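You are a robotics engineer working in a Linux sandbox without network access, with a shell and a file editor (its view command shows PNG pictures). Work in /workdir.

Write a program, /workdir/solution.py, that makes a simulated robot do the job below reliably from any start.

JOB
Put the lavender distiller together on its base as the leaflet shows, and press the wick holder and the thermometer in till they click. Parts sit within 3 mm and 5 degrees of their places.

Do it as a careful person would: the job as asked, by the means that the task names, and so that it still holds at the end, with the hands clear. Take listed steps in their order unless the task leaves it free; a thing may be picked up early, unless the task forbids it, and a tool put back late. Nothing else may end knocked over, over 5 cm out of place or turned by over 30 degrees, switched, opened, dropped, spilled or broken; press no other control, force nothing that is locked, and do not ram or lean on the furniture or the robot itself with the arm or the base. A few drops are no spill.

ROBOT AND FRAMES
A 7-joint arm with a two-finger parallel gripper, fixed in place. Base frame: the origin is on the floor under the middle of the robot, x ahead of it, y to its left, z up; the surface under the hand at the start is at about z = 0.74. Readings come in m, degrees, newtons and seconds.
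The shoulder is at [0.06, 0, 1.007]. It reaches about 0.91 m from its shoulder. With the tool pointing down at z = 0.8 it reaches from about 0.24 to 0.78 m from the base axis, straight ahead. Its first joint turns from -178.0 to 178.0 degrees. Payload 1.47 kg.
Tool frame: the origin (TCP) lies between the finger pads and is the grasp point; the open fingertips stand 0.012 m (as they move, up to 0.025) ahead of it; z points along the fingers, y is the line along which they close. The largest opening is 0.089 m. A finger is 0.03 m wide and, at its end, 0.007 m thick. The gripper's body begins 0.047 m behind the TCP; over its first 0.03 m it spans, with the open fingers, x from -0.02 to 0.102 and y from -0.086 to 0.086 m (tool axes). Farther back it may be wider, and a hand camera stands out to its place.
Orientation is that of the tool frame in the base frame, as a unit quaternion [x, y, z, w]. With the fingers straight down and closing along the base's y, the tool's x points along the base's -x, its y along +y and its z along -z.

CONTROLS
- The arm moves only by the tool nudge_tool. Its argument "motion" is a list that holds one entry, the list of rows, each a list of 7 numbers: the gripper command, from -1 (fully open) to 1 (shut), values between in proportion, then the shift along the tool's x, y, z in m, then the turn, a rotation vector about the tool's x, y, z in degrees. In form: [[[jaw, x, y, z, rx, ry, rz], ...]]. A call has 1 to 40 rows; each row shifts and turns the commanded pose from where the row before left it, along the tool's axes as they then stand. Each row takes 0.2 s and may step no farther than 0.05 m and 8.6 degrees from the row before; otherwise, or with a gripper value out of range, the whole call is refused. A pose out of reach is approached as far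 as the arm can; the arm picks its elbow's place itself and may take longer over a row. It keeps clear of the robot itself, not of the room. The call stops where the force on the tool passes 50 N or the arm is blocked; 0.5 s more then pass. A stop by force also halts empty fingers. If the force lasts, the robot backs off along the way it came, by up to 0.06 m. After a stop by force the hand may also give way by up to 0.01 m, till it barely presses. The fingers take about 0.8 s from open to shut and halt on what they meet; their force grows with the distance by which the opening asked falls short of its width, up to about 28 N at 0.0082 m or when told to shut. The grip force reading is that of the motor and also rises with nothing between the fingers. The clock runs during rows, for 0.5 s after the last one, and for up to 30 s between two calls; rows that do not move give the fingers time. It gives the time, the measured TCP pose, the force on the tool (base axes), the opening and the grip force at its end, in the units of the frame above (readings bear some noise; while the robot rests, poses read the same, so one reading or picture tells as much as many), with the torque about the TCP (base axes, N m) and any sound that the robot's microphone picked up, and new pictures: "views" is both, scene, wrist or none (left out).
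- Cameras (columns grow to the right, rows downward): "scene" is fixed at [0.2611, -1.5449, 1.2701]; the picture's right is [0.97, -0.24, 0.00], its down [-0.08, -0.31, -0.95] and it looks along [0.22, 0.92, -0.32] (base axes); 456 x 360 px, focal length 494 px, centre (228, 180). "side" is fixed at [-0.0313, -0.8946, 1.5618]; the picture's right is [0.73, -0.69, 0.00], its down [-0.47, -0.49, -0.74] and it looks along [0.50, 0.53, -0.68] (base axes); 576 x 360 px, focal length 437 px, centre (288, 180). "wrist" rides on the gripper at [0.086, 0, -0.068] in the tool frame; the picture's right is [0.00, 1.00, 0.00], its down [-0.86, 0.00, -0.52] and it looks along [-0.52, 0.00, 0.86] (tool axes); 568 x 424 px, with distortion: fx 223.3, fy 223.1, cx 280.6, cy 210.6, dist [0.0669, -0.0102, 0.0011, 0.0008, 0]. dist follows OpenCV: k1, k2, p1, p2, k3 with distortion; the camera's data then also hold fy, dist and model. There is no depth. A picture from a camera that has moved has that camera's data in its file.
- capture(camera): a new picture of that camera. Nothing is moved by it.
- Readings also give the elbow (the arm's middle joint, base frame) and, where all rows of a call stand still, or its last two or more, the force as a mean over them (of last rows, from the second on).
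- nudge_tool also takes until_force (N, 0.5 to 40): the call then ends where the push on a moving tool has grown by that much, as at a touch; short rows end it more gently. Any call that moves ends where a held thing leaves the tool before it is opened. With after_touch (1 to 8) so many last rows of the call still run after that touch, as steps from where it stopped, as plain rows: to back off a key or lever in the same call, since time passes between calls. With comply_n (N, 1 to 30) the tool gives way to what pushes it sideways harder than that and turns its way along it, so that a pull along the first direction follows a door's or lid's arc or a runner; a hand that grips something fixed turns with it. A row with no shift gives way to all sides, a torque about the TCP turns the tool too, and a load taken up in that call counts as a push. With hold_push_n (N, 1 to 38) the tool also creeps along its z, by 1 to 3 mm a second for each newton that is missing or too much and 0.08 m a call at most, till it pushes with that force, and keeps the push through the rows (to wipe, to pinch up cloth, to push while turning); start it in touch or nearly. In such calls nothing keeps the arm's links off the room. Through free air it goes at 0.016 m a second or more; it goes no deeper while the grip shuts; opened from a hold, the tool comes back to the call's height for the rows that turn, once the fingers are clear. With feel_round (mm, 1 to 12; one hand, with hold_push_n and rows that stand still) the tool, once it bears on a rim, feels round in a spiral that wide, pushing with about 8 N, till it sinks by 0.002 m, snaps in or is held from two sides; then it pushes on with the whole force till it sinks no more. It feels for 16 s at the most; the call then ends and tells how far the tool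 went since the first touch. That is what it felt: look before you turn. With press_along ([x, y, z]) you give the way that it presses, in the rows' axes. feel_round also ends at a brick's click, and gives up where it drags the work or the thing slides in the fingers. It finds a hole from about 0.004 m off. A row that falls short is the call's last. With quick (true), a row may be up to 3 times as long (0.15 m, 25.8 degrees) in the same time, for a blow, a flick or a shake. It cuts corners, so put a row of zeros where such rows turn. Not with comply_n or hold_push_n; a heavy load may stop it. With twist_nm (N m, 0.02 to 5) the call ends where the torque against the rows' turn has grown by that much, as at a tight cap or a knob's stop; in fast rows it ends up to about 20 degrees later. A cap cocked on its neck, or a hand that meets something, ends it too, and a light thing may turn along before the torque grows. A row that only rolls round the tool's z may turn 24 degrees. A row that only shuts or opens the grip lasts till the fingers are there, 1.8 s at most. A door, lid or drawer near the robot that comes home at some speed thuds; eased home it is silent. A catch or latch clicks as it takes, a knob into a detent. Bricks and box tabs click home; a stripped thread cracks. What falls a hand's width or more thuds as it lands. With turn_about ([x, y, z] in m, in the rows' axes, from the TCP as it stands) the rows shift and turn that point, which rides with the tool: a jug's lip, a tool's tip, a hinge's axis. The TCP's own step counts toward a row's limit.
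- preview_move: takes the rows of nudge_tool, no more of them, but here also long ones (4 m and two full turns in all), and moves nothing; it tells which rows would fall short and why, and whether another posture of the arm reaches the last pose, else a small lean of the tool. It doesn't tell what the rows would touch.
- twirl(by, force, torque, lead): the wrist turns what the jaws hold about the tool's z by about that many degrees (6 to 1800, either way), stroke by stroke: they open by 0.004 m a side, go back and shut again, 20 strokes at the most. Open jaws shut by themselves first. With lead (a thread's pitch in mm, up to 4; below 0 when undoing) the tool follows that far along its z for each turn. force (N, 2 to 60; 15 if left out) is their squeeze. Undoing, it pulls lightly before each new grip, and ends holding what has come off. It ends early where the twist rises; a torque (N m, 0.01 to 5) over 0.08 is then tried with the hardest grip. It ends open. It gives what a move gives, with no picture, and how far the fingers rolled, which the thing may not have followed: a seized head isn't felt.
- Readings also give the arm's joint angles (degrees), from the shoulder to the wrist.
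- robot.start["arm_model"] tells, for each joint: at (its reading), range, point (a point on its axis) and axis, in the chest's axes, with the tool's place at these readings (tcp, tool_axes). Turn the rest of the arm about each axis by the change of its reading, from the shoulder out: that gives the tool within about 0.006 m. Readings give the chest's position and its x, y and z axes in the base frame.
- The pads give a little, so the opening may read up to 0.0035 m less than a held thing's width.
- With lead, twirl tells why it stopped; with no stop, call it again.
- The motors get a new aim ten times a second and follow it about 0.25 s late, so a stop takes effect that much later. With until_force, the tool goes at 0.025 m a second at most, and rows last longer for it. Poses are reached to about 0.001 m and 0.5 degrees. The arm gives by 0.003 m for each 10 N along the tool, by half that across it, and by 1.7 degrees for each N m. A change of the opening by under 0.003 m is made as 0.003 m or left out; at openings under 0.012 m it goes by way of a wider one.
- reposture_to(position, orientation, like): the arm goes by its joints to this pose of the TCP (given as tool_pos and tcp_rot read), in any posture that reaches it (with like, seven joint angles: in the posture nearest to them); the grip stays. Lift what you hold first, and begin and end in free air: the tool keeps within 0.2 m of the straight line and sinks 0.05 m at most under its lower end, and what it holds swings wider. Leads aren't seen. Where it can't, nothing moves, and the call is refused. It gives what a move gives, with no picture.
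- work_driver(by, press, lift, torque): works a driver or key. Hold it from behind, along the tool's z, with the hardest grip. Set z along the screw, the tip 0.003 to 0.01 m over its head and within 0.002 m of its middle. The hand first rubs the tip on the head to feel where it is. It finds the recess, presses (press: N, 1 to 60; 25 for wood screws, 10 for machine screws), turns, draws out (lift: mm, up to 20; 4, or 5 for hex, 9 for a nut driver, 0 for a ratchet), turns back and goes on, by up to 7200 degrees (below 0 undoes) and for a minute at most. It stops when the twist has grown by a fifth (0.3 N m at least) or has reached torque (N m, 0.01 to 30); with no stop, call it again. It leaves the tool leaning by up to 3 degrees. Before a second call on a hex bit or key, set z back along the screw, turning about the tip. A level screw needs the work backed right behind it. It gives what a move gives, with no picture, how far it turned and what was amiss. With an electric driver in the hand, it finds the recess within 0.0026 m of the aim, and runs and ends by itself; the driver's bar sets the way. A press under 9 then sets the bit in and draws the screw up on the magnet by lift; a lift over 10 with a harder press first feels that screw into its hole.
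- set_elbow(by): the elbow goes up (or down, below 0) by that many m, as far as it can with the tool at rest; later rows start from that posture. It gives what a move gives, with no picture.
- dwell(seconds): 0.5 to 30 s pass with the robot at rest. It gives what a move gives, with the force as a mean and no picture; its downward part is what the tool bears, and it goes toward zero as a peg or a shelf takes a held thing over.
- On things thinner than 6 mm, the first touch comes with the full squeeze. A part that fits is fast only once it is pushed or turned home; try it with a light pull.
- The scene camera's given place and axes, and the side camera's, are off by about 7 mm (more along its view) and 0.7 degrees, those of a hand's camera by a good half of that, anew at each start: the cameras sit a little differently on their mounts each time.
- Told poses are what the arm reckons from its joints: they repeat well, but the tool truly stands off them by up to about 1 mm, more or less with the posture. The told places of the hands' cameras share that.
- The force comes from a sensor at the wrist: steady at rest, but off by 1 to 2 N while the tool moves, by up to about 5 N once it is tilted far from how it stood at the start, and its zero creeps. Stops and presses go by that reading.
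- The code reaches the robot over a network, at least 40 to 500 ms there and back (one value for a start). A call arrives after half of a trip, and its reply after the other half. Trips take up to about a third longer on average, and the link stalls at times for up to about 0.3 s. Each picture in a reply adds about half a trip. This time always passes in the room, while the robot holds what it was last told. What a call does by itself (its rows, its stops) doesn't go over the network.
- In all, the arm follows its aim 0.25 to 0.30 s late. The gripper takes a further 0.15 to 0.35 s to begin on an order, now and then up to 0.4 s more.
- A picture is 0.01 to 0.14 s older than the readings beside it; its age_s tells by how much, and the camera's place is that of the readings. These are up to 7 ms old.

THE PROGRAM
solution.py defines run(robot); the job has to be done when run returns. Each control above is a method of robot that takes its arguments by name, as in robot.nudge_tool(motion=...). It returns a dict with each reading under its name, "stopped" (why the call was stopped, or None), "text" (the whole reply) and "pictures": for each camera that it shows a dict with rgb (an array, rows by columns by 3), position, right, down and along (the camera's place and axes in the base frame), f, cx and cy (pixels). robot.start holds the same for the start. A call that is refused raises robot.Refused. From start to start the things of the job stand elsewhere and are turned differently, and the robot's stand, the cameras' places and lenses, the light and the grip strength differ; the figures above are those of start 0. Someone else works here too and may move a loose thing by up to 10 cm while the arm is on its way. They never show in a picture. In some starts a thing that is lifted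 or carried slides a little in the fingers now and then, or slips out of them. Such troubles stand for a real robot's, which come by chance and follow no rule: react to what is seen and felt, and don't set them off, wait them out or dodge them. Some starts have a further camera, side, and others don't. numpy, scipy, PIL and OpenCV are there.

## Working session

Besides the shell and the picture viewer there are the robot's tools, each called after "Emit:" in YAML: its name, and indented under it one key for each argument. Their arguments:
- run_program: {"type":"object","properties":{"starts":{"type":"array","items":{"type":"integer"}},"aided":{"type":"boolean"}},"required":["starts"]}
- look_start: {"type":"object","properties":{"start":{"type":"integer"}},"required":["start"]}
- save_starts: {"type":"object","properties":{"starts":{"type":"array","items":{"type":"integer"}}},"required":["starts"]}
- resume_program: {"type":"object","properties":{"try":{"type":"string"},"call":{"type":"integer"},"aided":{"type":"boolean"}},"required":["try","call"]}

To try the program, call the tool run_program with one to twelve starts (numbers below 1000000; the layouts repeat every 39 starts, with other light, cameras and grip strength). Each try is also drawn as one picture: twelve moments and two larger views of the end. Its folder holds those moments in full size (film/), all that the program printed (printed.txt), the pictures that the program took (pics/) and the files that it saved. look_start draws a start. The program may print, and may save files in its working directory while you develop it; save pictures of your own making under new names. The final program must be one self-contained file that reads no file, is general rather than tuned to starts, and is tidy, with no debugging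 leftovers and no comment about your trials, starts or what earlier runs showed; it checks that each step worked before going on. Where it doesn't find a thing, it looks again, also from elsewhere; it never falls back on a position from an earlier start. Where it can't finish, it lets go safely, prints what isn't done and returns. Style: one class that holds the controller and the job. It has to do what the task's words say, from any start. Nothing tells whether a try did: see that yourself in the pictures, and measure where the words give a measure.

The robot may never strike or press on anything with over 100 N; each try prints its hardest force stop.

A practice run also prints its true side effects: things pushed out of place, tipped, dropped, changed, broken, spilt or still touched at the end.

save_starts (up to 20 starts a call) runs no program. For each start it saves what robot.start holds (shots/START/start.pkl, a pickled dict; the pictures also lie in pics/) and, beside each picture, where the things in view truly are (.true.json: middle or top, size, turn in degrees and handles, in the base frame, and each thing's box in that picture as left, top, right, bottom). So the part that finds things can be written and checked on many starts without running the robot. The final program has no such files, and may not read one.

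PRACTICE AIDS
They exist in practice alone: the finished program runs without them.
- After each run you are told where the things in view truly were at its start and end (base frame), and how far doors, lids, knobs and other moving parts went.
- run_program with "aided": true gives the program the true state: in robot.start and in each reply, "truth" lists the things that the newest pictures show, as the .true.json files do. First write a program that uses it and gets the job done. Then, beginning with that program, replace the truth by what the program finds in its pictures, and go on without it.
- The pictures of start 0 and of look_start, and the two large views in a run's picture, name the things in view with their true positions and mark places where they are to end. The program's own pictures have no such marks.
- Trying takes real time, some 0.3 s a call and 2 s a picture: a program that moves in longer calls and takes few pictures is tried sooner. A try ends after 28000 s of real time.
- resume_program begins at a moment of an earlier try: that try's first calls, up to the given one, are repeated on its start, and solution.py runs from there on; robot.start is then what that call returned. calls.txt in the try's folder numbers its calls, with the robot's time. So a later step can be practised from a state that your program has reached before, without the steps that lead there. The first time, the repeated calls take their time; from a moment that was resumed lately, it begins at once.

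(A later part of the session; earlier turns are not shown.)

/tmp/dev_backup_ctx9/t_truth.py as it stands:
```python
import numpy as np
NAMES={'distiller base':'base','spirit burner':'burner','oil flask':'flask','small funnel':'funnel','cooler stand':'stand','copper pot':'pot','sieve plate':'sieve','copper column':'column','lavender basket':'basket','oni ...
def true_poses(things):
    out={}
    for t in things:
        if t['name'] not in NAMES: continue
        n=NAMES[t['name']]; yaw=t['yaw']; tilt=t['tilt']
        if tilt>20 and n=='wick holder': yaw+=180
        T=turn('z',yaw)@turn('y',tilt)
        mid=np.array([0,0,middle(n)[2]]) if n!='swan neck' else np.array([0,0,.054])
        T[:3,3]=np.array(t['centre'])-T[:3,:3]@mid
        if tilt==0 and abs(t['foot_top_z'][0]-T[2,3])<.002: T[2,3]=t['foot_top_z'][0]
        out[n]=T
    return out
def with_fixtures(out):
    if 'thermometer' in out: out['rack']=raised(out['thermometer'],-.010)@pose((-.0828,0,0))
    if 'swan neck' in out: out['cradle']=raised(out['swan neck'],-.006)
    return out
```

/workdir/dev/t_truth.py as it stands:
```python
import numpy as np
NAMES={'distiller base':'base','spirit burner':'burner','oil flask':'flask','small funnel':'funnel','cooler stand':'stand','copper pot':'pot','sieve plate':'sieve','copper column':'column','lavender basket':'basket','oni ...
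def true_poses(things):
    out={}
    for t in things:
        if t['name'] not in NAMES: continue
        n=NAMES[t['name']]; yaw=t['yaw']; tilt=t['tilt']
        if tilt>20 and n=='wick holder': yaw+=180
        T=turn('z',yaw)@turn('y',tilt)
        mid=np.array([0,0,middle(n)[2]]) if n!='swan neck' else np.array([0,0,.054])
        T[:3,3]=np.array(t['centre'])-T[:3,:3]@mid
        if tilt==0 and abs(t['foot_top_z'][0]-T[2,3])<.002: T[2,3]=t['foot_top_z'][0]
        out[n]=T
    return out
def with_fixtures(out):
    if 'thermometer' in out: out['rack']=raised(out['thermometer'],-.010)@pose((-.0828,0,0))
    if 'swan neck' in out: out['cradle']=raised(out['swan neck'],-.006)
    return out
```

Emit:
run_program:
  starts: [129,118,139,13,60,7,26,35,38,24]
  aided: true

```text
start 129: the program ran to its end; ended at 845 s after 382 calls; force stops 0; side effects: none; picture: runs/027_start129/film.png
truly, at the start (base frame, m): distiller base middle [0.566, 0.459, 0.776], turned 45.0 degrees; spirit burner middle [0.326, 0.4, 0.754], turned 128.0 degrees; oil flask middle [0.878, 0.142, 0.768], turned 7.0 degrees; small funnel middle [0.261, 0.314, 0.755], turned 8.0 degrees; cooler stand middle [0.72, 0.32, 0.791], turned 114.0 degrees; copper pot middle [0.405, 0.598, 0.782], turned -56.0 degrees; sieve plate middle [0.282, 0.531, 0.75], turned -3.0 degrees; copper column middle [0.374, 0.457, 0.776], turned 121.0 degrees; lavender basket middle [0.163, 0.568, 0.768], turned 123.0 degrees; onion helmet middle [0.343, 0.736, 0.775], turned 174.0 degrees; cooling bucket middle [0.613, 0.165, 0.779], turned -125.0 degrees; copper worm middle [0.477, 0.128, 0.797], turned -26.0 degrees; bucket lid middle [0.745, 0.056, 0.751], turned 116.0 degrees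; swan neck middle [0.644, -0.014, 0.8], turned -45.0 degrees; wick holder middle [0.252, 0.463, 0.749], turned 22.0 degrees; thermometer middle [0.474, 0.205, 0.776], turned -45.0 degrees
truly, at the end (base frame, m): distiller base middle [0.567, 0.459, 0.776], turned 45.0 degrees; spirit burner middle [0.514, 0.406, 0.77], turned 127.0 degrees; oil flask middle [0.62, 0.512, 0.784], turned 35.0 degrees; small funnel middle [0.619, 0.512, 0.815], turned -7.0 degrees; cooler stand middle [0.619, 0.512, 0.807], turned 165.0 degrees; copper pot middle [0.514, 0.406, 0.848], turned -70.0 degrees; sieve plate middle [0.515, 0.407, 0.889], turned -17.0 degrees; copper column middle [0.514, 0.406, 0.918], turned 105.0 degrees; lavender basket middle [0.514, 0.405, 0.934], turned 93.0 degrees; onion helmet middle [0.513, 0.406, 0.98], turned 145.0 degrees; cooling bucket middle [0.619, 0.511, 0.891], turned -64.0 degrees; copper worm middle [0.62, 0.511, 0.896], turned -7.0 degrees; bucket lid middle [0.619, 0.511, 0.935], turned 161.0 degrees; swan neck middle [0.567, 0.459, 0.994], turned 45.0 degrees; wick holder middle [0.514, 0.406, 0.789], turned -30.0 degrees; thermometer middle [0.584, 0.477, 1.046], turned -30.0 degrees
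The distiller is assembled.
calls 382 pics 119 real 1184 cpu 90 sim 845.1 eye [-1.4  4.   2.7] [-0.1  0.2 -0.1]

start 118: the program ran to its end; ended at 911 s after 460 calls; force stops 0; side effects: none; picture: runs/027_start118/film.png
truly, at the start (base frame, m): distiller base middle [0.501, 0.48, 0.776], turned 44.0 degrees; spirit burner middle [0.255, 0.488, 0.754], turned -60.0 degrees; oil flask middle [0.453, 0.123, 0.768], turned 54.0 degrees; small funnel middle [0.543, 0.161, 0.755], turned 167.0 degrees; cooler stand middle [0.768, 0.234, 0.791], turned -76.0 degrees; copper pot middle [0.37, 0.621, 0.782], turned -130.0 degrees; sieve plate middle [0.24, 0.766, 0.75], turned -85.0 degrees; copper column middle [0.291, 0.241, 0.776], turned -147.0 degrees; lavender basket middle [0.2, 0.349, 0.768], turned 20.0 degrees; onion helmet middle [0.148, 0.536, 0.775], turned -73.0 degrees; cooling bucket middle [0.602, 0.267, 0.779], turned -130.0 degrees; copper worm middle [0.354, 0.392, 0.766], turned 136.0 degrees; bucket lid middle [0.653, 0.079, 0.751], turned -41.0 degrees; swan neck middle [0.573, -0.014, 0.8], turned -45.0 degrees; wick holder middle [0.329, 0.457, 0.749], turned 148.0 degrees; thermometer middle [0.403, 0.205, 0.776], turned -45.0 degrees
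truly, at the end (base frame, m): distiller base middle [0.501, 0.481, 0.776], turned 44.0 degrees; spirit burner middle [0.448, 0.429, 0.77], turned -61.0 degrees; oil flask middle [0.555, 0.532, 0.784], turned 83.0 degrees; small funnel middle [0.555, 0.532, 0.815], turned 83.0 degrees; cooler stand middle [0.555, 0.533, 0.807], turned -75.0 degrees; copper pot middle [0.447, 0.428, 0.848], turned -145.0 degrees; sieve plate middle [0.447, 0.429, 0.889], turned -115.0 degrees; copper column middle [0.447, 0.428, 0.918], turned -148.0 degrees; lavender basket middle [0.448, 0.428, 0.934], turned -11.0 degrees; onion helmet middle [0.447, 0.429, 0.98], turned -104.0 degrees; cooling bucket middle [0.554, 0.533, 0.891], turned -71.0 degrees; copper worm middle [0.554, 0.533, 0.896], turned -165.0 degrees; bucket lid middle [0.555, 0.533, 0.935], turned -12.0 degrees; swan neck middle [0.501, 0.481, 0.994], turned 44.0 degrees; thermometer middle [0.518, 0.498, 1.046], turned -31.0 degrees
the funnel moved
The distiller is assembled.
calls 460 pics 142 real 1252 cpu 106 sim 910.8 eye [ 2.2 -4.2  5.3] [-0.4  0.5 -0.4]

start 139: the program ran to its end; ended at 935 s after 466 calls; force stops 0; side effects: none; picture: runs/027_start139/film.png
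truly, at the start (base frame, m): distiller base middle [0.653, -0.122, 0.776], turned 2.0 degrees; spirit burner middle [0.325, -0.276, 0.754], turned 42.0 degrees; oil flask middle [0.381, -0.601, 0.768], turned -61.0 degrees; small funnel middle [0.388, 0.069, 0.755], turned -120.0 degrees; cooler stand middle [0.619, -0.309, 0.791], turned 113.0 degrees; copper pot middle [0.706, 0.053, 0.782], turned -70.0 degrees; sieve plate middle [0.338, 0.177, 0.75], turned -73.0 degrees; copper column middle [0.547, 0.248, 0.776], turned 91.0 degrees; lavender basket middle [0.527, 0.07, 0.768], turned -71.0 degrees; onion helmet middle [0.52, 0.371, 0.775], turned 125.0 degrees; cooling bucket middle [0.426, -0.266, 0.779], turned 17.0 degrees; copper worm middle [0.473, -0.063, 0.767], turned -82.0 degrees; bucket lid middle [0.505, -0.539, 0.751], turned 36.0 degrees; swan neck middle [0.345, -0.465, 0.8], turned -90.0 degrees; wick holder middle [0.332, 0.26, 0.749], turned -179.0 degrees; thermometer middle [0.38, -0.19, 0.776], turned -90.0 degrees
truly, at the end (base frame, m): distiller base middle [0.653, -0.122, 0.776], turned 2.0 degrees; spirit burner middle [0.579, -0.124, 0.77], turned 40.0 degrees; oil flask middle [0.728, -0.12, 0.784], turned -15.0 degrees; small funnel middle [0.728, -0.12, 0.815], turned -148.0 degrees; cooler stand middle [0.727, -0.12, 0.807], turned 121.0 degrees; copper pot middle [0.577, -0.124, 0.848], turned -84.0 degrees; sieve plate middle [0.578, -0.124, 0.889], turned -102.0 degrees; copper column middle [0.577, -0.125, 0.918], turned 47.0 degrees; lavender basket middle [0.577, -0.124, 0.934], turned -99.0 degrees; onion helmet middle [0.578, -0.125, 0.98], turned 66.0 degrees; cooling bucket middle [0.727, -0.121, 0.891],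 turned 78.0 degrees; copper worm middle [0.728, -0.121, 0.896], turned -89.0 degrees; bucket lid middle [0.727, -0.12, 0.935], turned 68.0 degrees; swan neck middle [0.654, -0.122, 0.994], turned 1.0 degrees; wick holder middle [0.579, -0.124, 0.789], turned -115.0 degrees; thermometer middle [0.678, -0.122, 1.046], turned -74.0 degrees
the wick holder moved
The distiller is assembled.
calls 466 pics 143 real 1203 cpu 97 sim 934.6 eye [ 2.  -1.4  0.7] [-0.2  0.3  0.3]

start 13: the program ran to its end; ended at 1424 s after 648 calls; force stops 0; side effects: none; picture: runs/027_start13/film.png
truly, at the start (base frame, m): distiller base middle [0.584, -0.157, 0.776], turned 74.0 degrees; spirit burner middle [0.325, 0.067, 0.754], turned -47.0 degrees; oil flask middle [0.302, -0.282, 0.768], turned -8.0 degrees; small funnel middle [0.362, -0.312, 0.755], turned 106.0 degrees; cooler stand middle [0.617, -0.404, 0.791], turned -107.0 degrees; copper pot middle [0.604, 0.082, 0.782], turned -97.0 degrees; sieve plate middle [0.46, 0.06, 0.75], turned -137.0 degrees; copper column middle [0.353, 0.167, 0.776], turned -41.0 degrees; lavender basket middle [0.559, 0.2, 0.768], turned -163.0 degrees; onion helmet middle [0.651, 0.235, 0.775], turned -102.0 degrees; cooling bucket middle [0.451, -0.389, 0.779], turned -165.0 degrees; copper worm middle [0.336, -0.053, 0.797], turned -46.0 degrees; bucket lid middle [0.649, -0.562, 0.751], turned 123.0 degrees; swan neck middle [0.345, -0.515, 0.8], turned -90.0 degrees; wick holder middle [0.37, -0.388, 0.749], turned -46.0 degrees; thermometer middle [0.38, -0.24, 0.776], turned -90.0 degrees
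truly, at the end (base frame, m): distiller base middle [0.584, -0.157, 0.776], turned 74.0 degrees; spirit burner middle [0.565, -0.229, 0.77], turned -82.0 degrees; oil flask middle [0.605, -0.085, 0.784], turned 21.0 degrees; small funnel middle [0.605, -0.085, 0.815], turned 105.0 degrees; cooler stand middle [0.605, -0.085, 0.807], turned 74.0 degrees; copper pot middle [0.564, -0.228, 0.848], turned -141.0 degrees; sieve plate middle [0.563, -0.229, 0.889], turned -32.0 degrees; copper column middle [0.474, 0.108, 0.767], turned -112.0 degrees; lavender basket middle [0.559, 0.2, 0.768], turned -163.0 degrees; onion helmet middle [0.651, 0.235, 0.775], turned -102.0 degrees; cooling bucket middle [0.605, -0.085, 0.891], turned -125.0 degrees; copper worm middle [0.336, -0.053, 0.797], turned -46.0 degrees; bucket lid middle [0.649, -0.562, 0.751], turned 123.0 degrees; swan neck middle [0.345, -0.515, 0.8], turned -90.0 degrees; thermometer middle [0.38, -0.24, 0.776], turned -90.0 degrees
the stand slipped out of the fingers
the arm was stopped: reposture_to was refused: it found no way there; nothing moved
the arm was stopped: reposture_to was refused: it found no way there; nothing moved
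the arm was stopped: reposture_to was refused: it found no way there; nothing moved
the stand slipped out of the fingers
the column slipped out of the fingers
the column slipped out of the fingers
the arm was stopped: reposture_to was refused: it found no way there; nothing moved
there is no free way for the arm
there is no free way for the arm
DBG ABORT there is no free way for the arm
Not done: column, worm, basket, lid, helmet, swan neck, thermometer
calls 644 pics 198 real 1552 cpu 123 sim 1424.0 eye [ 3.7 -0.1  3.1] [-0.1  0.  -0.3]

start 60: the program ran to its end; ended at 926 s after 406 calls; force stops 0; side effects: none; picture: runs/027_start60/film.png
truly, at the start (base frame, m): distiller base middle [0.559, 0.369, 0.776], turned -144.0 degrees; spirit burner middle [0.255, 0.266, 0.754], turned -19.0 degrees; oil flask middle [0.881, -0.059, 0.768], turned 57.0 degrees; small funnel middle [0.597, 0.124, 0.755], turned -65.0 degrees; cooler stand middle [0.658, 0.207, 0.791], turned -36.0 degrees; copper pot middle [0.449, 0.578, 0.782], turned -63.0 degrees; sieve plate middle [0.208, 0.382, 0.75], turned -70.0 degrees; copper column middle [0.333, 0.362, 0.776], turned 123.0 degrees; lavender basket middle [0.347, 0.465, 0.768], turned 12.0 degrees; onion helmet middle [0.312, 0.662, 0.775], turned -179.0 degrees; cooling bucket middle [0.698, 0.001, 0.779], turned 55.0 degrees; copper worm middle [0.387, 0.128, 0.797], turned -31.0 degrees; bucket lid middle [0.832, 0.056, 0.751], turned -41.0 degrees; swan neck middle [0.644, -0.085, 0.8], turned -45.0 degrees; wick holder middle [0.432, 0.05, 0.749], turned -124.0 degrees; thermometer middle [0.474, 0.134, 0.776], turned -45.0 degrees
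truly, at the end (base frame, m): distiller base middle [0.559, 0.369, 0.776], turned -144.0 degrees; spirit burner middle [0.621, 0.414, 0.77], turned -43.0 degrees; oil flask middle [0.499, 0.325, 0.784], turned 93.0 degrees; small funnel middle [0.499, 0.325, 0.815], turned 31.0 degrees; cooler stand middle [0.498, 0.325, 0.807], turned -24.0 degrees; copper pot middle [0.62, 0.413, 0.848], turned -87.0 degrees; sieve plate middle [0.621, 0.414, 0.889], turned -109.0 degrees; copper column middle [0.62, 0.413, 0.918], turned 99.0 degrees; lavender basket middle [0.621, 0.413, 0.934], turned -13.0 degrees; onion helmet middle [0.62, 0.412, 0.98], turned 143.0 degrees; cooling bucket middle [0.498, 0.325, 0.891], turned 76.0 degrees; copper worm middle [0.499, 0.325, 0.896], turned 10.0 degrees; bucket lid middle [0.499, 0.325, 0.935], turned -5.0 degrees; swan neck middle [0.559, 0.368, 0.994], turned -144.0 degrees; wick holder middle [0.621, 0.414, 0.789], turned -1.0 degrees; thermometer middle [0.539, 0.354, 1.046], turned -24.0 degrees
The distiller is assembled.
calls 406 pics 125 real 1204 cpu 94 sim 926.4 eye [-0.5  0.1  1.1] [ 0.4  0.3 -0. ]

start 7: the program ran to its end; ended at 1087 s after 509 calls; force stops 0; side effects: none; picture: runs/027_start7/film.png
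truly, at the start (base frame, m): distiller base middle [0.563, 0.526, 0.776], turned 40.0 degrees; spirit burner middle [0.174, 0.432, 0.754], turned -135.0 degrees; oil flask middle [0.786, 0.173, 0.768], turned 126.0 degrees; small funnel middle [0.341, 0.424, 0.755], turned 144.0 degrees; cooler stand middle [0.659, 0.318, 0.791], turned 118.0 degrees; copper pot middle [0.266, 0.5, 0.782], turned -33.0 degrees; sieve plate middle [0.356, 0.232, 0.75], turned -123.0 degrees; copper column middle [0.158, 0.609, 0.776], turned 29.0 degrees; lavender basket middle [0.271, 0.346, 0.768], turned 124.0 degrees; onion helmet middle [0.321, 0.651, 0.775], turned -114.0 degrees; cooling bucket middle [0.618, 0.168, 0.779], turned -30.0 degrees; copper worm middle [0.45, 0.13, 0.797], turned -153.0 degrees; bucket lid middle [0.782, 0.031, 0.751], turned 112.0 degrees; swan neck middle [0.644, -0.014, 0.8], turned -45.0 degrees; wick holder middle [0.484, 0.347, 0.749], turned -162.0 degrees; thermometer middle [0.474, 0.205, 0.776], turned -45.0 degrees
truly, at the end (base frame, m): distiller base middle [0.563, 0.526, 0.776], turned 40.0 degrees; spirit burner middle [0.507, 0.478, 0.77], turned -139.0 degrees; oil flask middle [0.62, 0.575, 0.784], turned 152.0 degrees; small funnel middle [0.62, 0.575, 0.815], turned 124.0 degrees; cooler stand middle [0.62, 0.575, 0.807], turned 161.0 degrees; copper pot middle [0.505, 0.478, 0.848], turned -52.0 degrees; sieve plate middle [0.505, 0.478, 0.889], turned -37.0 degrees; copper column middle [0.506, 0.478, 0.918], turned -5.0 degrees; lavender basket middle [0.506, 0.478, 0.934], turned 104.0 degrees; onion helmet middle [0.506, 0.478, 0.98], turned -149.0 degrees; cooling bucket middle [0.621, 0.575, 0.891], turned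 11.0 degrees; copper worm middle [0.62, 0.575, 0.896], turned -127.0 degrees; bucket lid middle [0.621, 0.575, 0.935], turned 153.0 degrees; swan neck middle [0.564, 0.527, 0.994], turned 41.0 degrees; thermometer middle [0.582, 0.543, 1.046], turned -35.0 degrees
the wick holder moved
The distiller is assembled.
calls 509 pics 157 real 1381 cpu 134 sim 1086.5 eye [-1.8  1.8  0.5] [ 0.  -0.2  0.6]

start 26: the program ran to its end; ended at 989 s after 461 calls; force stops 0; side effects: none; picture: runs/027_start26/film.png
truly, at the start (base frame, m): distiller base middle [0.662, 0.352, 0.776], turned -135.0 degrees; spirit burner middle [0.275, 0.34, 0.754], turned 125.0 degrees; oil flask middle [0.795, -0.14, 0.768], turned -22.0 degrees; small funnel middle [0.334, 0.548, 0.755], turned -15.0 degrees; cooler stand middle [0.743, 0.174, 0.791], turned 55.0 degrees; copper pot middle [0.435, 0.38, 0.782], turned -88.0 degrees; sieve plate middle [0.214, 0.485, 0.75], turned -127.0 degrees; copper column middle [0.475, 0.234, 0.776], turned -127.0 degrees; lavender basket middle [0.171, 0.416, 0.768], turned -27.0 degrees; onion helmet middle [0.45, 0.581, 0.775], turned -108.0 degrees; cooling bucket middle [0.672, 0.072, 0.779], turned 143.0 degrees; copper worm middle [0.337, 0.245, 0.797], turned 126.0 degrees; bucket lid middle [0.576, 0.004, 0.751], turned -47.0 degrees; swan neck middle [0.679, -0.12, 0.8], turned -45.0 degrees; wick holder middle [0.133, 0.359, 0.749], turned -114.0 degrees; thermometer middle [0.509, 0.099, 0.776], turned -45.0 degrees
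truly, at the end (base frame, m): distiller base middle [0.662, 0.352, 0.776], turned -135.0 degrees; spirit burner middle [0.716, 0.405, 0.77], turned 96.0 degrees; oil flask middle [0.609, 0.298, 0.784], turned 23.0 degrees; small funnel middle [0.608, 0.299, 0.815], turned -40.0 degrees; cooler stand middle [0.609, 0.299, 0.807], turned -15.0 degrees; copper pot middle [0.715, 0.405, 0.848], turned -103.0 degrees; sieve plate middle [0.716, 0.404, 0.889], turned -157.0 degrees; copper column middle [0.716, 0.404, 0.918], turned -128.0 degrees; lavender basket middle [0.717, 0.404, 0.934], turned -73.0 degrees; onion helmet middle [0.715, 0.404, 0.98], turned -129.0 degrees; cooling bucket middle [0.609, 0.299, 0.891], turned 173.0 degrees; copper worm middle [0.609, 0.298, 0.896], turned 119.0 degrees; bucket lid middle [0.609, 0.298, 0.935], turned -44.0 degrees; swan neck middle [0.662, 0.351, 0.994], turned -135.0 degrees; wick holder middle [0.716, 0.405, 0.789], turned 87.0 degrees; thermometer middle [0.644, 0.333, 1.046], turned -30.0 degrees
the sieve slipped out of the fingers
the lid slipped out of the fingers
The distiller is assembled.
calls 461 pics 140 real 1347 cpu 100 sim 989.1 eye [-0.6  2.   4.4] [0.3 0.  0.2]

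start 35: the program ran to its end; ended at 882 s after 440 calls; force stops 0; side effects: none; picture: runs/027_start35/film.png
truly, at the start (base frame, m): distiller base middle [0.559, 0.276, 0.776], turned -45.0 degrees; spirit burner middle [0.445, 0.461, 0.754], turned -36.0 degrees; oil flask middle [0.374, 0.132, 0.768], turned -107.0 degrees; small funnel middle [0.569, 0.014, 0.755], turned -168.0 degrees; cooler stand middle [0.852, 0.071, 0.791], turned 40.0 degrees; copper pot middle [0.39, 0.559, 0.782], turned 123.0 degrees; sieve plate middle [0.21, 0.333, 0.75], turned 46.0 degrees; copper column middle [0.642, 0.38, 0.776], turned 20.0 degrees; lavender basket middle [0.293, 0.281, 0.768], turned 140.0 degrees; onion helmet middle [0.185, 0.466, 0.775], turned 12.0 degrees; cooling bucket middle [0.659, 0.066, 0.779], turned 55.0 degrees; copper worm middle [0.494, 0.243, 0.782], turned 115.0 degrees; bucket lid middle [0.78, -0.047, 0.751], turned -71.0 degrees; swan neck middle [0.679, -0.12, 0.8], turned -45.0 degrees; wick holder middle [0.359, 0.352, 0.749], turned -139.0 degrees; thermometer middle [0.509, 0.099, 0.776], turned -45.0 degrees
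truly, at the end (base frame, m): distiller base middle [0.559, 0.276, 0.776], turned -45.0 degrees; spirit burner middle [0.506, 0.329, 0.77], turned -66.0 degrees; oil flask middle [0.612, 0.223, 0.784], turned -121.0 degrees; small funnel middle [0.612, 0.223, 0.815], turned -157.0 degrees; cooler stand middle [0.612, 0.223, 0.807], turned 75.0 degrees; copper pot middle [0.505, 0.329, 0.848], turned 93.0 degrees; sieve plate middle [0.506, 0.33, 0.889], turned 46.0 degrees; copper column middle [0.505, 0.329, 0.918], turned 20.0 degrees; lavender basket middle [0.505, 0.328, 0.934], turned 126.0 degrees; onion helmet middle [0.505, 0.328, 0.98], turned -37.0 degrees; cooling bucket middle [0.611, 0.222, 0.891], turned 70.0 degrees; copper worm middle [0.611, 0.222, 0.896], turned 156.0 degrees; bucket lid middle [0.611, 0.222, 0.935], turned -57.0 degrees; swan neck middle [0.559, 0.275, 0.994], turned -45.0 degrees; wick holder middle [0.506, 0.329, 0.789], turned -48.0 degrees; thermometer middle [0.576, 0.257, 1.046], turned -29.0 degrees
The distiller is assembled.
calls 440 pics 134 real 1209 cpu 98 sim 882.1 eye [-1.3  3.  -2.3] [ 0.1 -0.5  0.1]

start 38: the program ran to its end; ended at 1194 s after 522 calls; force stops 0; side effects: none; picture: runs/027_start38/film.png
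truly, at the start (base frame, m): distiller base middle [0.494, 0.42, 0.776], turned -38.0 degrees; spirit burner middle [0.218, 0.407, 0.754], turned 143.0 degrees; oil flask middle [0.415, 0.132, 0.768], turned 162.0 degrees; small funnel middle [0.342, 0.326, 0.751], turned -56.0 degrees; cooler stand middle [0.715, 0.199, 0.791], turned -119.0 degrees; copper pot middle [0.286, 0.637, 0.782], turned 136.0 degrees; sieve plate middle [0.191, 0.317, 0.75], turned 11.0 degrees; copper column middle [0.12, 0.441, 0.776], turned -147.0 degrees; lavender basket middle [0.144, 0.598, 0.768], turned 28.0 degrees; onion helmet middle [0.191, 0.762, 0.775], turned -137.0 degrees; cooling bucket middle [0.534, 0.157, 0.779], turned -42.0 degrees; copper worm middle [0.261, 0.483, 0.797], turned 130.0 degrees; bucket lid middle [0.75, 0.043, 0.751], turned 147.0 degrees; swan neck middle [0.573, -0.014, 0.8], turned -45.0 degrees; wick holder middle [0.031, 0.508, 0.749], turned -94.0 degrees; thermometer middle [0.403, 0.205, 0.776], turned -45.0 degrees
truly, at the end (base frame, m): distiller base middle [0.494, 0.421, 0.776], turned -38.0 degrees; spirit burner middle [0.436, 0.468, 0.77], turned 119.0 degrees; oil flask middle [0.554, 0.375, 0.784], turned 67.0 degrees; small funnel middle [0.554, 0.375, 0.815], turned -152.0 degrees; cooler stand middle [0.553, 0.374, 0.807], turned -39.0 degrees; copper pot middle [0.436, 0.467, 0.848], turned 112.0 degrees; sieve plate middle [0.436, 0.466, 0.889], turned -87.0 degrees; copper column middle [0.435, 0.467, 0.918], turned -170.0 degrees; lavender basket middle [0.435, 0.467, 0.934], turned 66.0 degrees; onion helmet middle [0.436, 0.467, 0.98], turned -150.0 degrees; cooling bucket middle [0.553, 0.374, 0.891], turned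 -5.0 degrees; copper worm middle [0.553, 0.374, 0.896], turned 94.0 degrees; bucket lid middle [0.553, 0.374, 0.935], turned -176.0 degrees; swan neck middle [0.495, 0.421, 0.994], turned -39.0 degrees; wick holder middle [0.436, 0.468, 0.789], turned 121.0 degrees; thermometer middle [0.514, 0.405, 1.046], turned -23.0 degrees
the flask slipped out of the fingers
the arm was stopped: reposture_to was refused: it found no way there; nothing moved
the stand moved
The distiller is assembled.
calls 521 pics 159 real 1491 cpu 111 sim 1194.1 eye [-2.7  3.4 -1.8] [-0.5 -0.4  0.2]

start 24: the program ran to its end; ended at 1066 s after 538 calls; force stops 0; side effects: none; picture: runs/027_start24/film.png
truly, at the start (base frame, m): distiller base middle [0.501, 0.378, 0.776], turned -26.0 degrees; spirit burner middle [0.198, 0.316, 0.754], turned 144.0 degrees; oil flask middle [0.488, 0.118, 0.768], turned 0.0 degrees; small funnel middle [0.403, 0.107, 0.755], turned -63.0 degrees; cooler stand middle [0.72, 0.255, 0.791], turned -26.0 degrees; copper pot middle [0.446, 0.685, 0.782], turned 34.0 degrees; sieve plate middle [0.061, 0.59, 0.75], turned -88.0 degrees; copper column middle [0.173, 0.503, 0.776], turned -45.0 degrees; lavender basket middle [0.302, 0.518, 0.768], turned -165.0 degrees; onion helmet middle [0.208, 0.71, 0.775], turned -96.0 degrees; cooling bucket middle [0.631, 0.15, 0.779], turned 99.0 degrees; copper worm middle [0.228, 0.408, 0.797], turned 129.0 degrees; bucket lid middle [0.818, 0.144, 0.751], turned 36.0 degrees; swan neck middle [0.573, -0.014, 0.8], turned -45.0 degrees; wick holder middle [0.248, 0.346, 0.749], turned 69.0 degrees; thermometer middle [0.403, 0.205, 0.776], turned -45.0 degrees
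truly, at the end (base frame, m): distiller base middle [0.501, 0.378, 0.776], turned -26.0 degrees; spirit burner middle [0.434, 0.412, 0.77], turned 148.0 degrees; oil flask middle [0.568, 0.345, 0.784], turned 20.0 degrees; small funnel middle [0.568, 0.345, 0.815], turned -43.0 degrees; cooler stand middle [0.569, 0.346, 0.807], turned -26.0 degrees; copper pot middle [0.433, 0.411, 0.848], turned 6.0 degrees; sieve plate middle [0.433, 0.411, 0.889], turned -69.0 degrees; copper column middle [0.434, 0.411, 0.918], turned -71.0 degrees; lavender basket middle [0.434, 0.411, 0.934], turned -176.0 degrees; onion helmet middle [0.433, 0.411, 0.98], turned -109.0 degrees; cooling bucket middle [0.569, 0.346, 0.891], turned 118.0 degrees; copper worm middle [0.568, 0.345, 0.896], turned 95.0 degrees; bucket lid middle [0.568, 0.345, 0.935], turned 55.0 degrees; swan neck middle [0.501, 0.378, 0.994], turned -26.0 degrees; wick holder middle [0.434, 0.412, 0.789], turned -149.0 degrees; thermometer middle [0.523, 0.367, 1.046], turned -41.0 degrees
the burner moved
the pot slipped out of the fingers
the pot slipped out of the fingers
the pot slipped out of the fingers
the helmet slipped out of the fingers
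The distiller is assembled.
calls 538 pics 166 real 1387 cpu 103 sim 1066.2 eye [-1.2 -1.2  3.2] [ 0.2  0.3 -0.2]
```

```bash
cd /workdir/dev; export OMP_NUM_THREADS=1; python3 t_end.py '027_*'; grep -h align ../runs/027_*/notes.txt | awk '{print $1,$4}' | xargs; sed -n '/plan column/,$p' ../runs/027_start13/notes.txt | cut -c1-200
```

```text
              burne flask wick  funne   pot stand sieve bucke colum  worm baske   lid helme swan  therm
027_start118    1.0   1.1   1.0   1.1   0.9   0.1   0.1   1.0   0.9   1.0   1.3   0.1   0.1   0.0   1.5 tilt 1 dz 0 swan yaw 0.0
027_start129    0.0   0.0   0.0   1.0   0.0   1.0   1.5   1.5   0.0   1.0   1.0   1.5   1.0   0.0   1.0 tilt 1 dz 0 swan yaw 0.0
027_start139    1.1   0.6   1.1   0.6   1.2   1.1   0.6   1.9   1.1   1.6   1.2   1.1   0.4   1.0   1.0 tilt 1 dz 0 swan yaw -1.0
027_start24     1.2   0.4   1.2   0.4   0.6   1.1   0.6   1.1   0.4   0.4   0.4   0.4   0.6   0.0   0.9 tilt 0 dz 0 swan yaw 0.0
027_start26     1.0   1.0   1.0   1.0   0.0   0.0   1.4   0.0   1.4   1.0   2.2   1.0   1.0   1.0   1.0 tilt 1 dz 0 swan yaw 0.0
027_start35     0.0   0.0   0.0   0.0   1.0   0.0   1.0   1.4   1.0   1.4   1.4   1.4   1.4   1.0   1.4 tilt 1 dz 0 swan yaw 0.0
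027_start38     1.4   0.9   1.4   0.9   1.1   0.8   1.6   0.8   0.2   0.8   0.2   0.8   1.1   1.0   0.3 tilt 0 dz 0 swan yaw -1.0
027_start60     1.6   0.7   1.6   0.7   0.3   0.3   1.6   0.3   0.3   0.7   1.3   0.7   1.1   1.0   0.6 tilt 1 dz 0 swan yaw 0.0
027_start7      1.5   0.9   1.5   0.9   0.6   0.9   0.6   1.0   0.5   0.9   0.5   1.0   0.5   1.4   0.8 tilt 0 dz 0 swan yaw 1.0
rms base        1.1   0.7   1.1   0.8   0.8   0.8   1.1   1.1   0.8   1.0   1.2   1.0   0.9   0.9   1.0
max base        1.6   1.1   1.6   1.1   1.2   1.1   1.6   1.9   1.4   1.6   2.2   1.5   1.4   1.4   1.5
rms parent      1.1   0.7   0.0   0.6   0.8   0.8   1.1   0.8   0.8   0.9   0.8   0.8   0.9   0.7   1.2
max parent      1.6   1.1   0.0   1.4   1.2   1.1   1.4   1.4   1.4   1.4   1.0   1.4   1.0   1.1   1.7
mean outward    0.8   0.0   0.8  -0.1  -0.3  -0.1   0.3  -0.3  -0.1  -0.3  -0.0  -0.4  -0.2   0.2  -0.5
mean left      -0.1  -0.2  -0.1   0.0   0.0   0.1  -0.0  -0.2  -0.3  -0.3  -0.6  -0.3  -0.3  -0.3   0.0
20 0.785 20 0.811 20 0.811 20 0.812 35 0.803 35 0.803 20 0.774 20 0.774 33 0.681 33 0.766 33 0.767 23 0.857 23 0.857 23 0.858 38 0.832 38 0.831 19 0.843 19 0.843 34 0.833 34 0.834 19 0.809 19 0.810 19 0.811 19 0.811 34 0.806 34 0.806 17 0.753 17 0.754 17 0.754 17 0.754 31 0.733 31 0.733 20 0.830 20 0.836 20 0.836 35 0.818 35 0.818 21 0.726 21 0.803 21 0.804 37 0.795 37 0.796 37 0.797 19 0.792 19 0.792 35 0.790 35 0.790 19 0.852 19 0.852 32 0.811 32 0.811
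495 plan column True cost 0.7 lean 0 [ 30. -24.   0. 145.  -0.  59.  -0.]
499 refine column moved [-0.6 -0.2  0.2] [0.1 0.1 0. ] q 0.65 e 2.2 vs truth [-0.4  0.2 -0.2]
501 refine column moved [ 0.3 -0.2  0.3] [-0.1  0.1 -0. ] q 0.71 e 2.3 vs truth [-0.1  0.1  0.1]
503 width column 55.5 of 56.0
## the column slipped out of the fingers
512 found column 34523 e 3.2 q 0.72 at [395.  145.1] tilt 90 vs truth [ 0.1 -0.1 -0.5] tilt 89
520 identify column 1.08 tilt 90 off 90; 0.68 tilt 92 off 90; 0.30 tilt 179 off 90;
520 refine column moved [ 0.   0.  -0.1] [-0.  -0.1 -0. ] q 0.74 e 3.0 vs truth [ 0.3 -0.1 -0.7]
520 plan column True cost 0.7 lean 34 [  6.  16.   0. 109.  18.  85.  27.]
523 refine column moved [-0.3  0.1  0.2] [-0.2 -0.4  0.2] q 0.72 e 2.9 vs truth [ 0.   0.1 -0.2]
525 refine column moved [ 0.1 -0.   0.4] [ 0.1  0.2 -0. ] q 0.67 e 2.6 vs truth [0.1 0.  0. ]
527 width column 55.5 of 56.0
## the column slipped out of the fingers
538 found column 29904 e 3.3 q 0.67 at [442.2 127.2] tilt 90 vs truth [ 0.8  0.  -0.4] tilt 89
545 identify column 1.09 tilt 90 off 89; 0.74 tilt 91 off 90; 0.28 tilt 0 off 89;
545 refine column moved [ 0.   0.  -0.1] [0. 0. 0.] q 0.75 e 3.0 vs truth [ 0.7 -0.  -0.9]
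545 plan column True cost 0.7 lean 34 [ 4. 25.  0. 96. 16. 90. 24.]
548 refine column moved [-0.5  0.2  0.4] [-0.1 -0.3  0.2] q 0.71 e 2.9 vs truth [ 0.2  0.3 -0.3]
550 refine column moved [0.1 0.  0.4] [ 0.2  0.4 -0. ] q 0.68 e 2.7 vs truth [ 0.3  0.3 -0.2]
552 width column 55.5 of 56.0
554 load column moved [0.  0.  0.3] q 0.61 alt [-0.   0.1  0.3] [-0.   0.5 -0. ] q 0.60  vs truth [-0.6 -0.1 -0. ] tilt 89.7/90.0
## the arm was stopped: reposture_to was refused: it found no way there; nothing moved
558 load column moved [-0.1  0.   0. ] q 0.61 alt [-0.1  0.  -0. ] [-0.   0.1 -0. ] q 0.60  vs truth [0.  0.3 0.5] tilt 90.0/90.0
560 sink column [0.2 0.3 0.2] [0.6, 0.6, 2.0] [-0.16, -0.2, 0.06]
565 refine column moved [-2.8 -3.9 -1.5] [-0.3 -0.7  3.3] q 0.39 e 2.5 vs truth [-0.6  2.4 -0.2]
573 identify column 1.07 tilt 90 off 89; 0.74 tilt 92 off 90; 0.28 tilt 0 off 89;
573 refine column moved [-0.  -0.1 -0.1] [-0.  -0.  -0.1] q 0.73 e 3.0 vs truth [ 0.  -0.3 -0.6]
573 plan column True cost 0.7 lean 34 [ 4. 25.  0. 96. 15. 91. 23.]
576 refine column moved [-0.6 -0.   0.4] [-0.2 -0.4  0.1] q 0.71 e 2.9 vs truth [-0.5 -0.3  0. ]
578 refine column moved [0.1 0.1 0.4] [0.1 0.3 0. ] q 0.68 e 2.5 vs truth [-0.4 -0.2  0.3]
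580 width column 54.8 of 56.0
582 load column moved [-0.2  0.2  0. ] q 0.60 alt [-0.3  0.2  0. ] [-0.1  0.2 -0.1] q 0.60  vs truth [-0.6  0.2  0.3] tilt 89.8/90.0
## there is no free way for the arm
584 load column moved [-0.1  0.   0.1] q 0.61 alt [-0.1  0.   0. ] [-0.   0.1 -0. ] q 0.61  vs truth [-0.8  0.2  0.3] tilt 89.8/90.0
586 sink column [0.2 0.3 0.2] [0.1, 1.0, 2.4] [-0.22, -0.19, 0.1]
591 refine column moved [ 0.4 -0.   0.2] [0. 0. 0.] q 0.71 e 2.8 vs truth [0.2 0.1 0.5]
599 identify column 1.08 tilt 90 off 89; 0.74 tilt 92 off 90; 0.30 tilt 0 off 90;
599 refine column moved [ 0.   0.1 -0.2] [-0. -0. -0.] q 0.73 e 3.0 vs truth [ 0.3  0.1 -0.4]
599 plan column True cost 0.7 lean 34 [ 4. 25.  0. 95. 15. 91. 23.]
602 refine column moved [-0.2 -0.1  0.3] [-0.1 -0.3  0.2] q 0.73 e 2.9 vs truth [0.1 0.1 0.1]
604 refine column moved [0.2 0.  0.6] [ 0.1  0.3 -0. ] q 0.69 e 2.7 vs truth [0.3 0.1 0.5]
606 width column 54.8 of 56.0
608 load column moved [ 0.1 -0.1  0.5] q 0.59 alt [ 0.1 -0.1  0.5] [0.1 0.5 0.1] q 0.58  vs truth [-0.4 -0.4  0.6] tilt 90.1/90.0
## there is no free way for the arm
610 load column moved [-0.1  0.   0.1] q 0.59 alt [-0.1  0.   0.1] [0.  0.1 0. ] q 0.59  vs truth [-0.1 -0.1  0.7] tilt 90.0/90.0
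612 sink column [ 0.   0.4 -0.1] [0.7, 1.0, 2.1] [-0.21, -0.18, 0.11]
617 refine column moved [ 0.2 -0.2  0.1] [-0.  -0.1  0. ] q 0.71 e 2.7 vs truth [-0.5  0.2  0.6]
625 identify column 1.06 tilt 90 off 89; 0.72 tilt 92 off 90; 0.29 tilt 0 off 89;
625 refine column moved [ 0.   0.1 -0.2] [-0. -0. -0.] q 0.72 e 3.0 vs truth [-0.1 -0.2 -0.3]
625 plan column True cost 0.7 lean 34 [ 4. 25.  0. 95. 15. 91. 23.]
628 refine column moved [-0.3  0.5  0.3] [-0.1 -0.3 -0.1] q 0.73 e 2.9 vs truth [-0.4  0.3  0.3]
630 refine column moved [-0.1 -0.3  0.5] [0.2 0.4 0.2] q 0.69 e 2.6 vs truth [-0.5  0.1  0.4]
632 width column 54.8 of 56.0
634 load column moved [-0.1  0.2  0.4] q 0.61 alt [-0.1  0.2  0.4] [-0.1  0.5 -0.2] q 0.60  vs truth [-0.  -0.5  0.2] tilt 89.8/90.0
## DBG ABORT there is no free way for the arm
636 load column moved [-0.1  0.   0.1] q 0.61 alt [-0.1  0.1  0.1] [-0.   0.1 -0. ] q 0.60  vs truth [-0.1 -0.1  0. ] tilt 90.1/90.0
638 sink column [0.  0.4 0.1] [-0.2, 0.4, 2.0] [-0.13, -0.16, 0.05]
643 refine column moved [ 0.6 -0.2  0.1] [-0.  -0.1 -0.1] q 0.72 e 2.8 vs truth [0.1 0.3 0.6]
## Not done: column, worm, basket, lid, helmet, swan neck, thermometer
## calls 644 pics 198 real 1552 cpu 123 sim 1424.0 eye [ 3.7 -0.1  3.1] [-0.1  0.  -0.3]
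```

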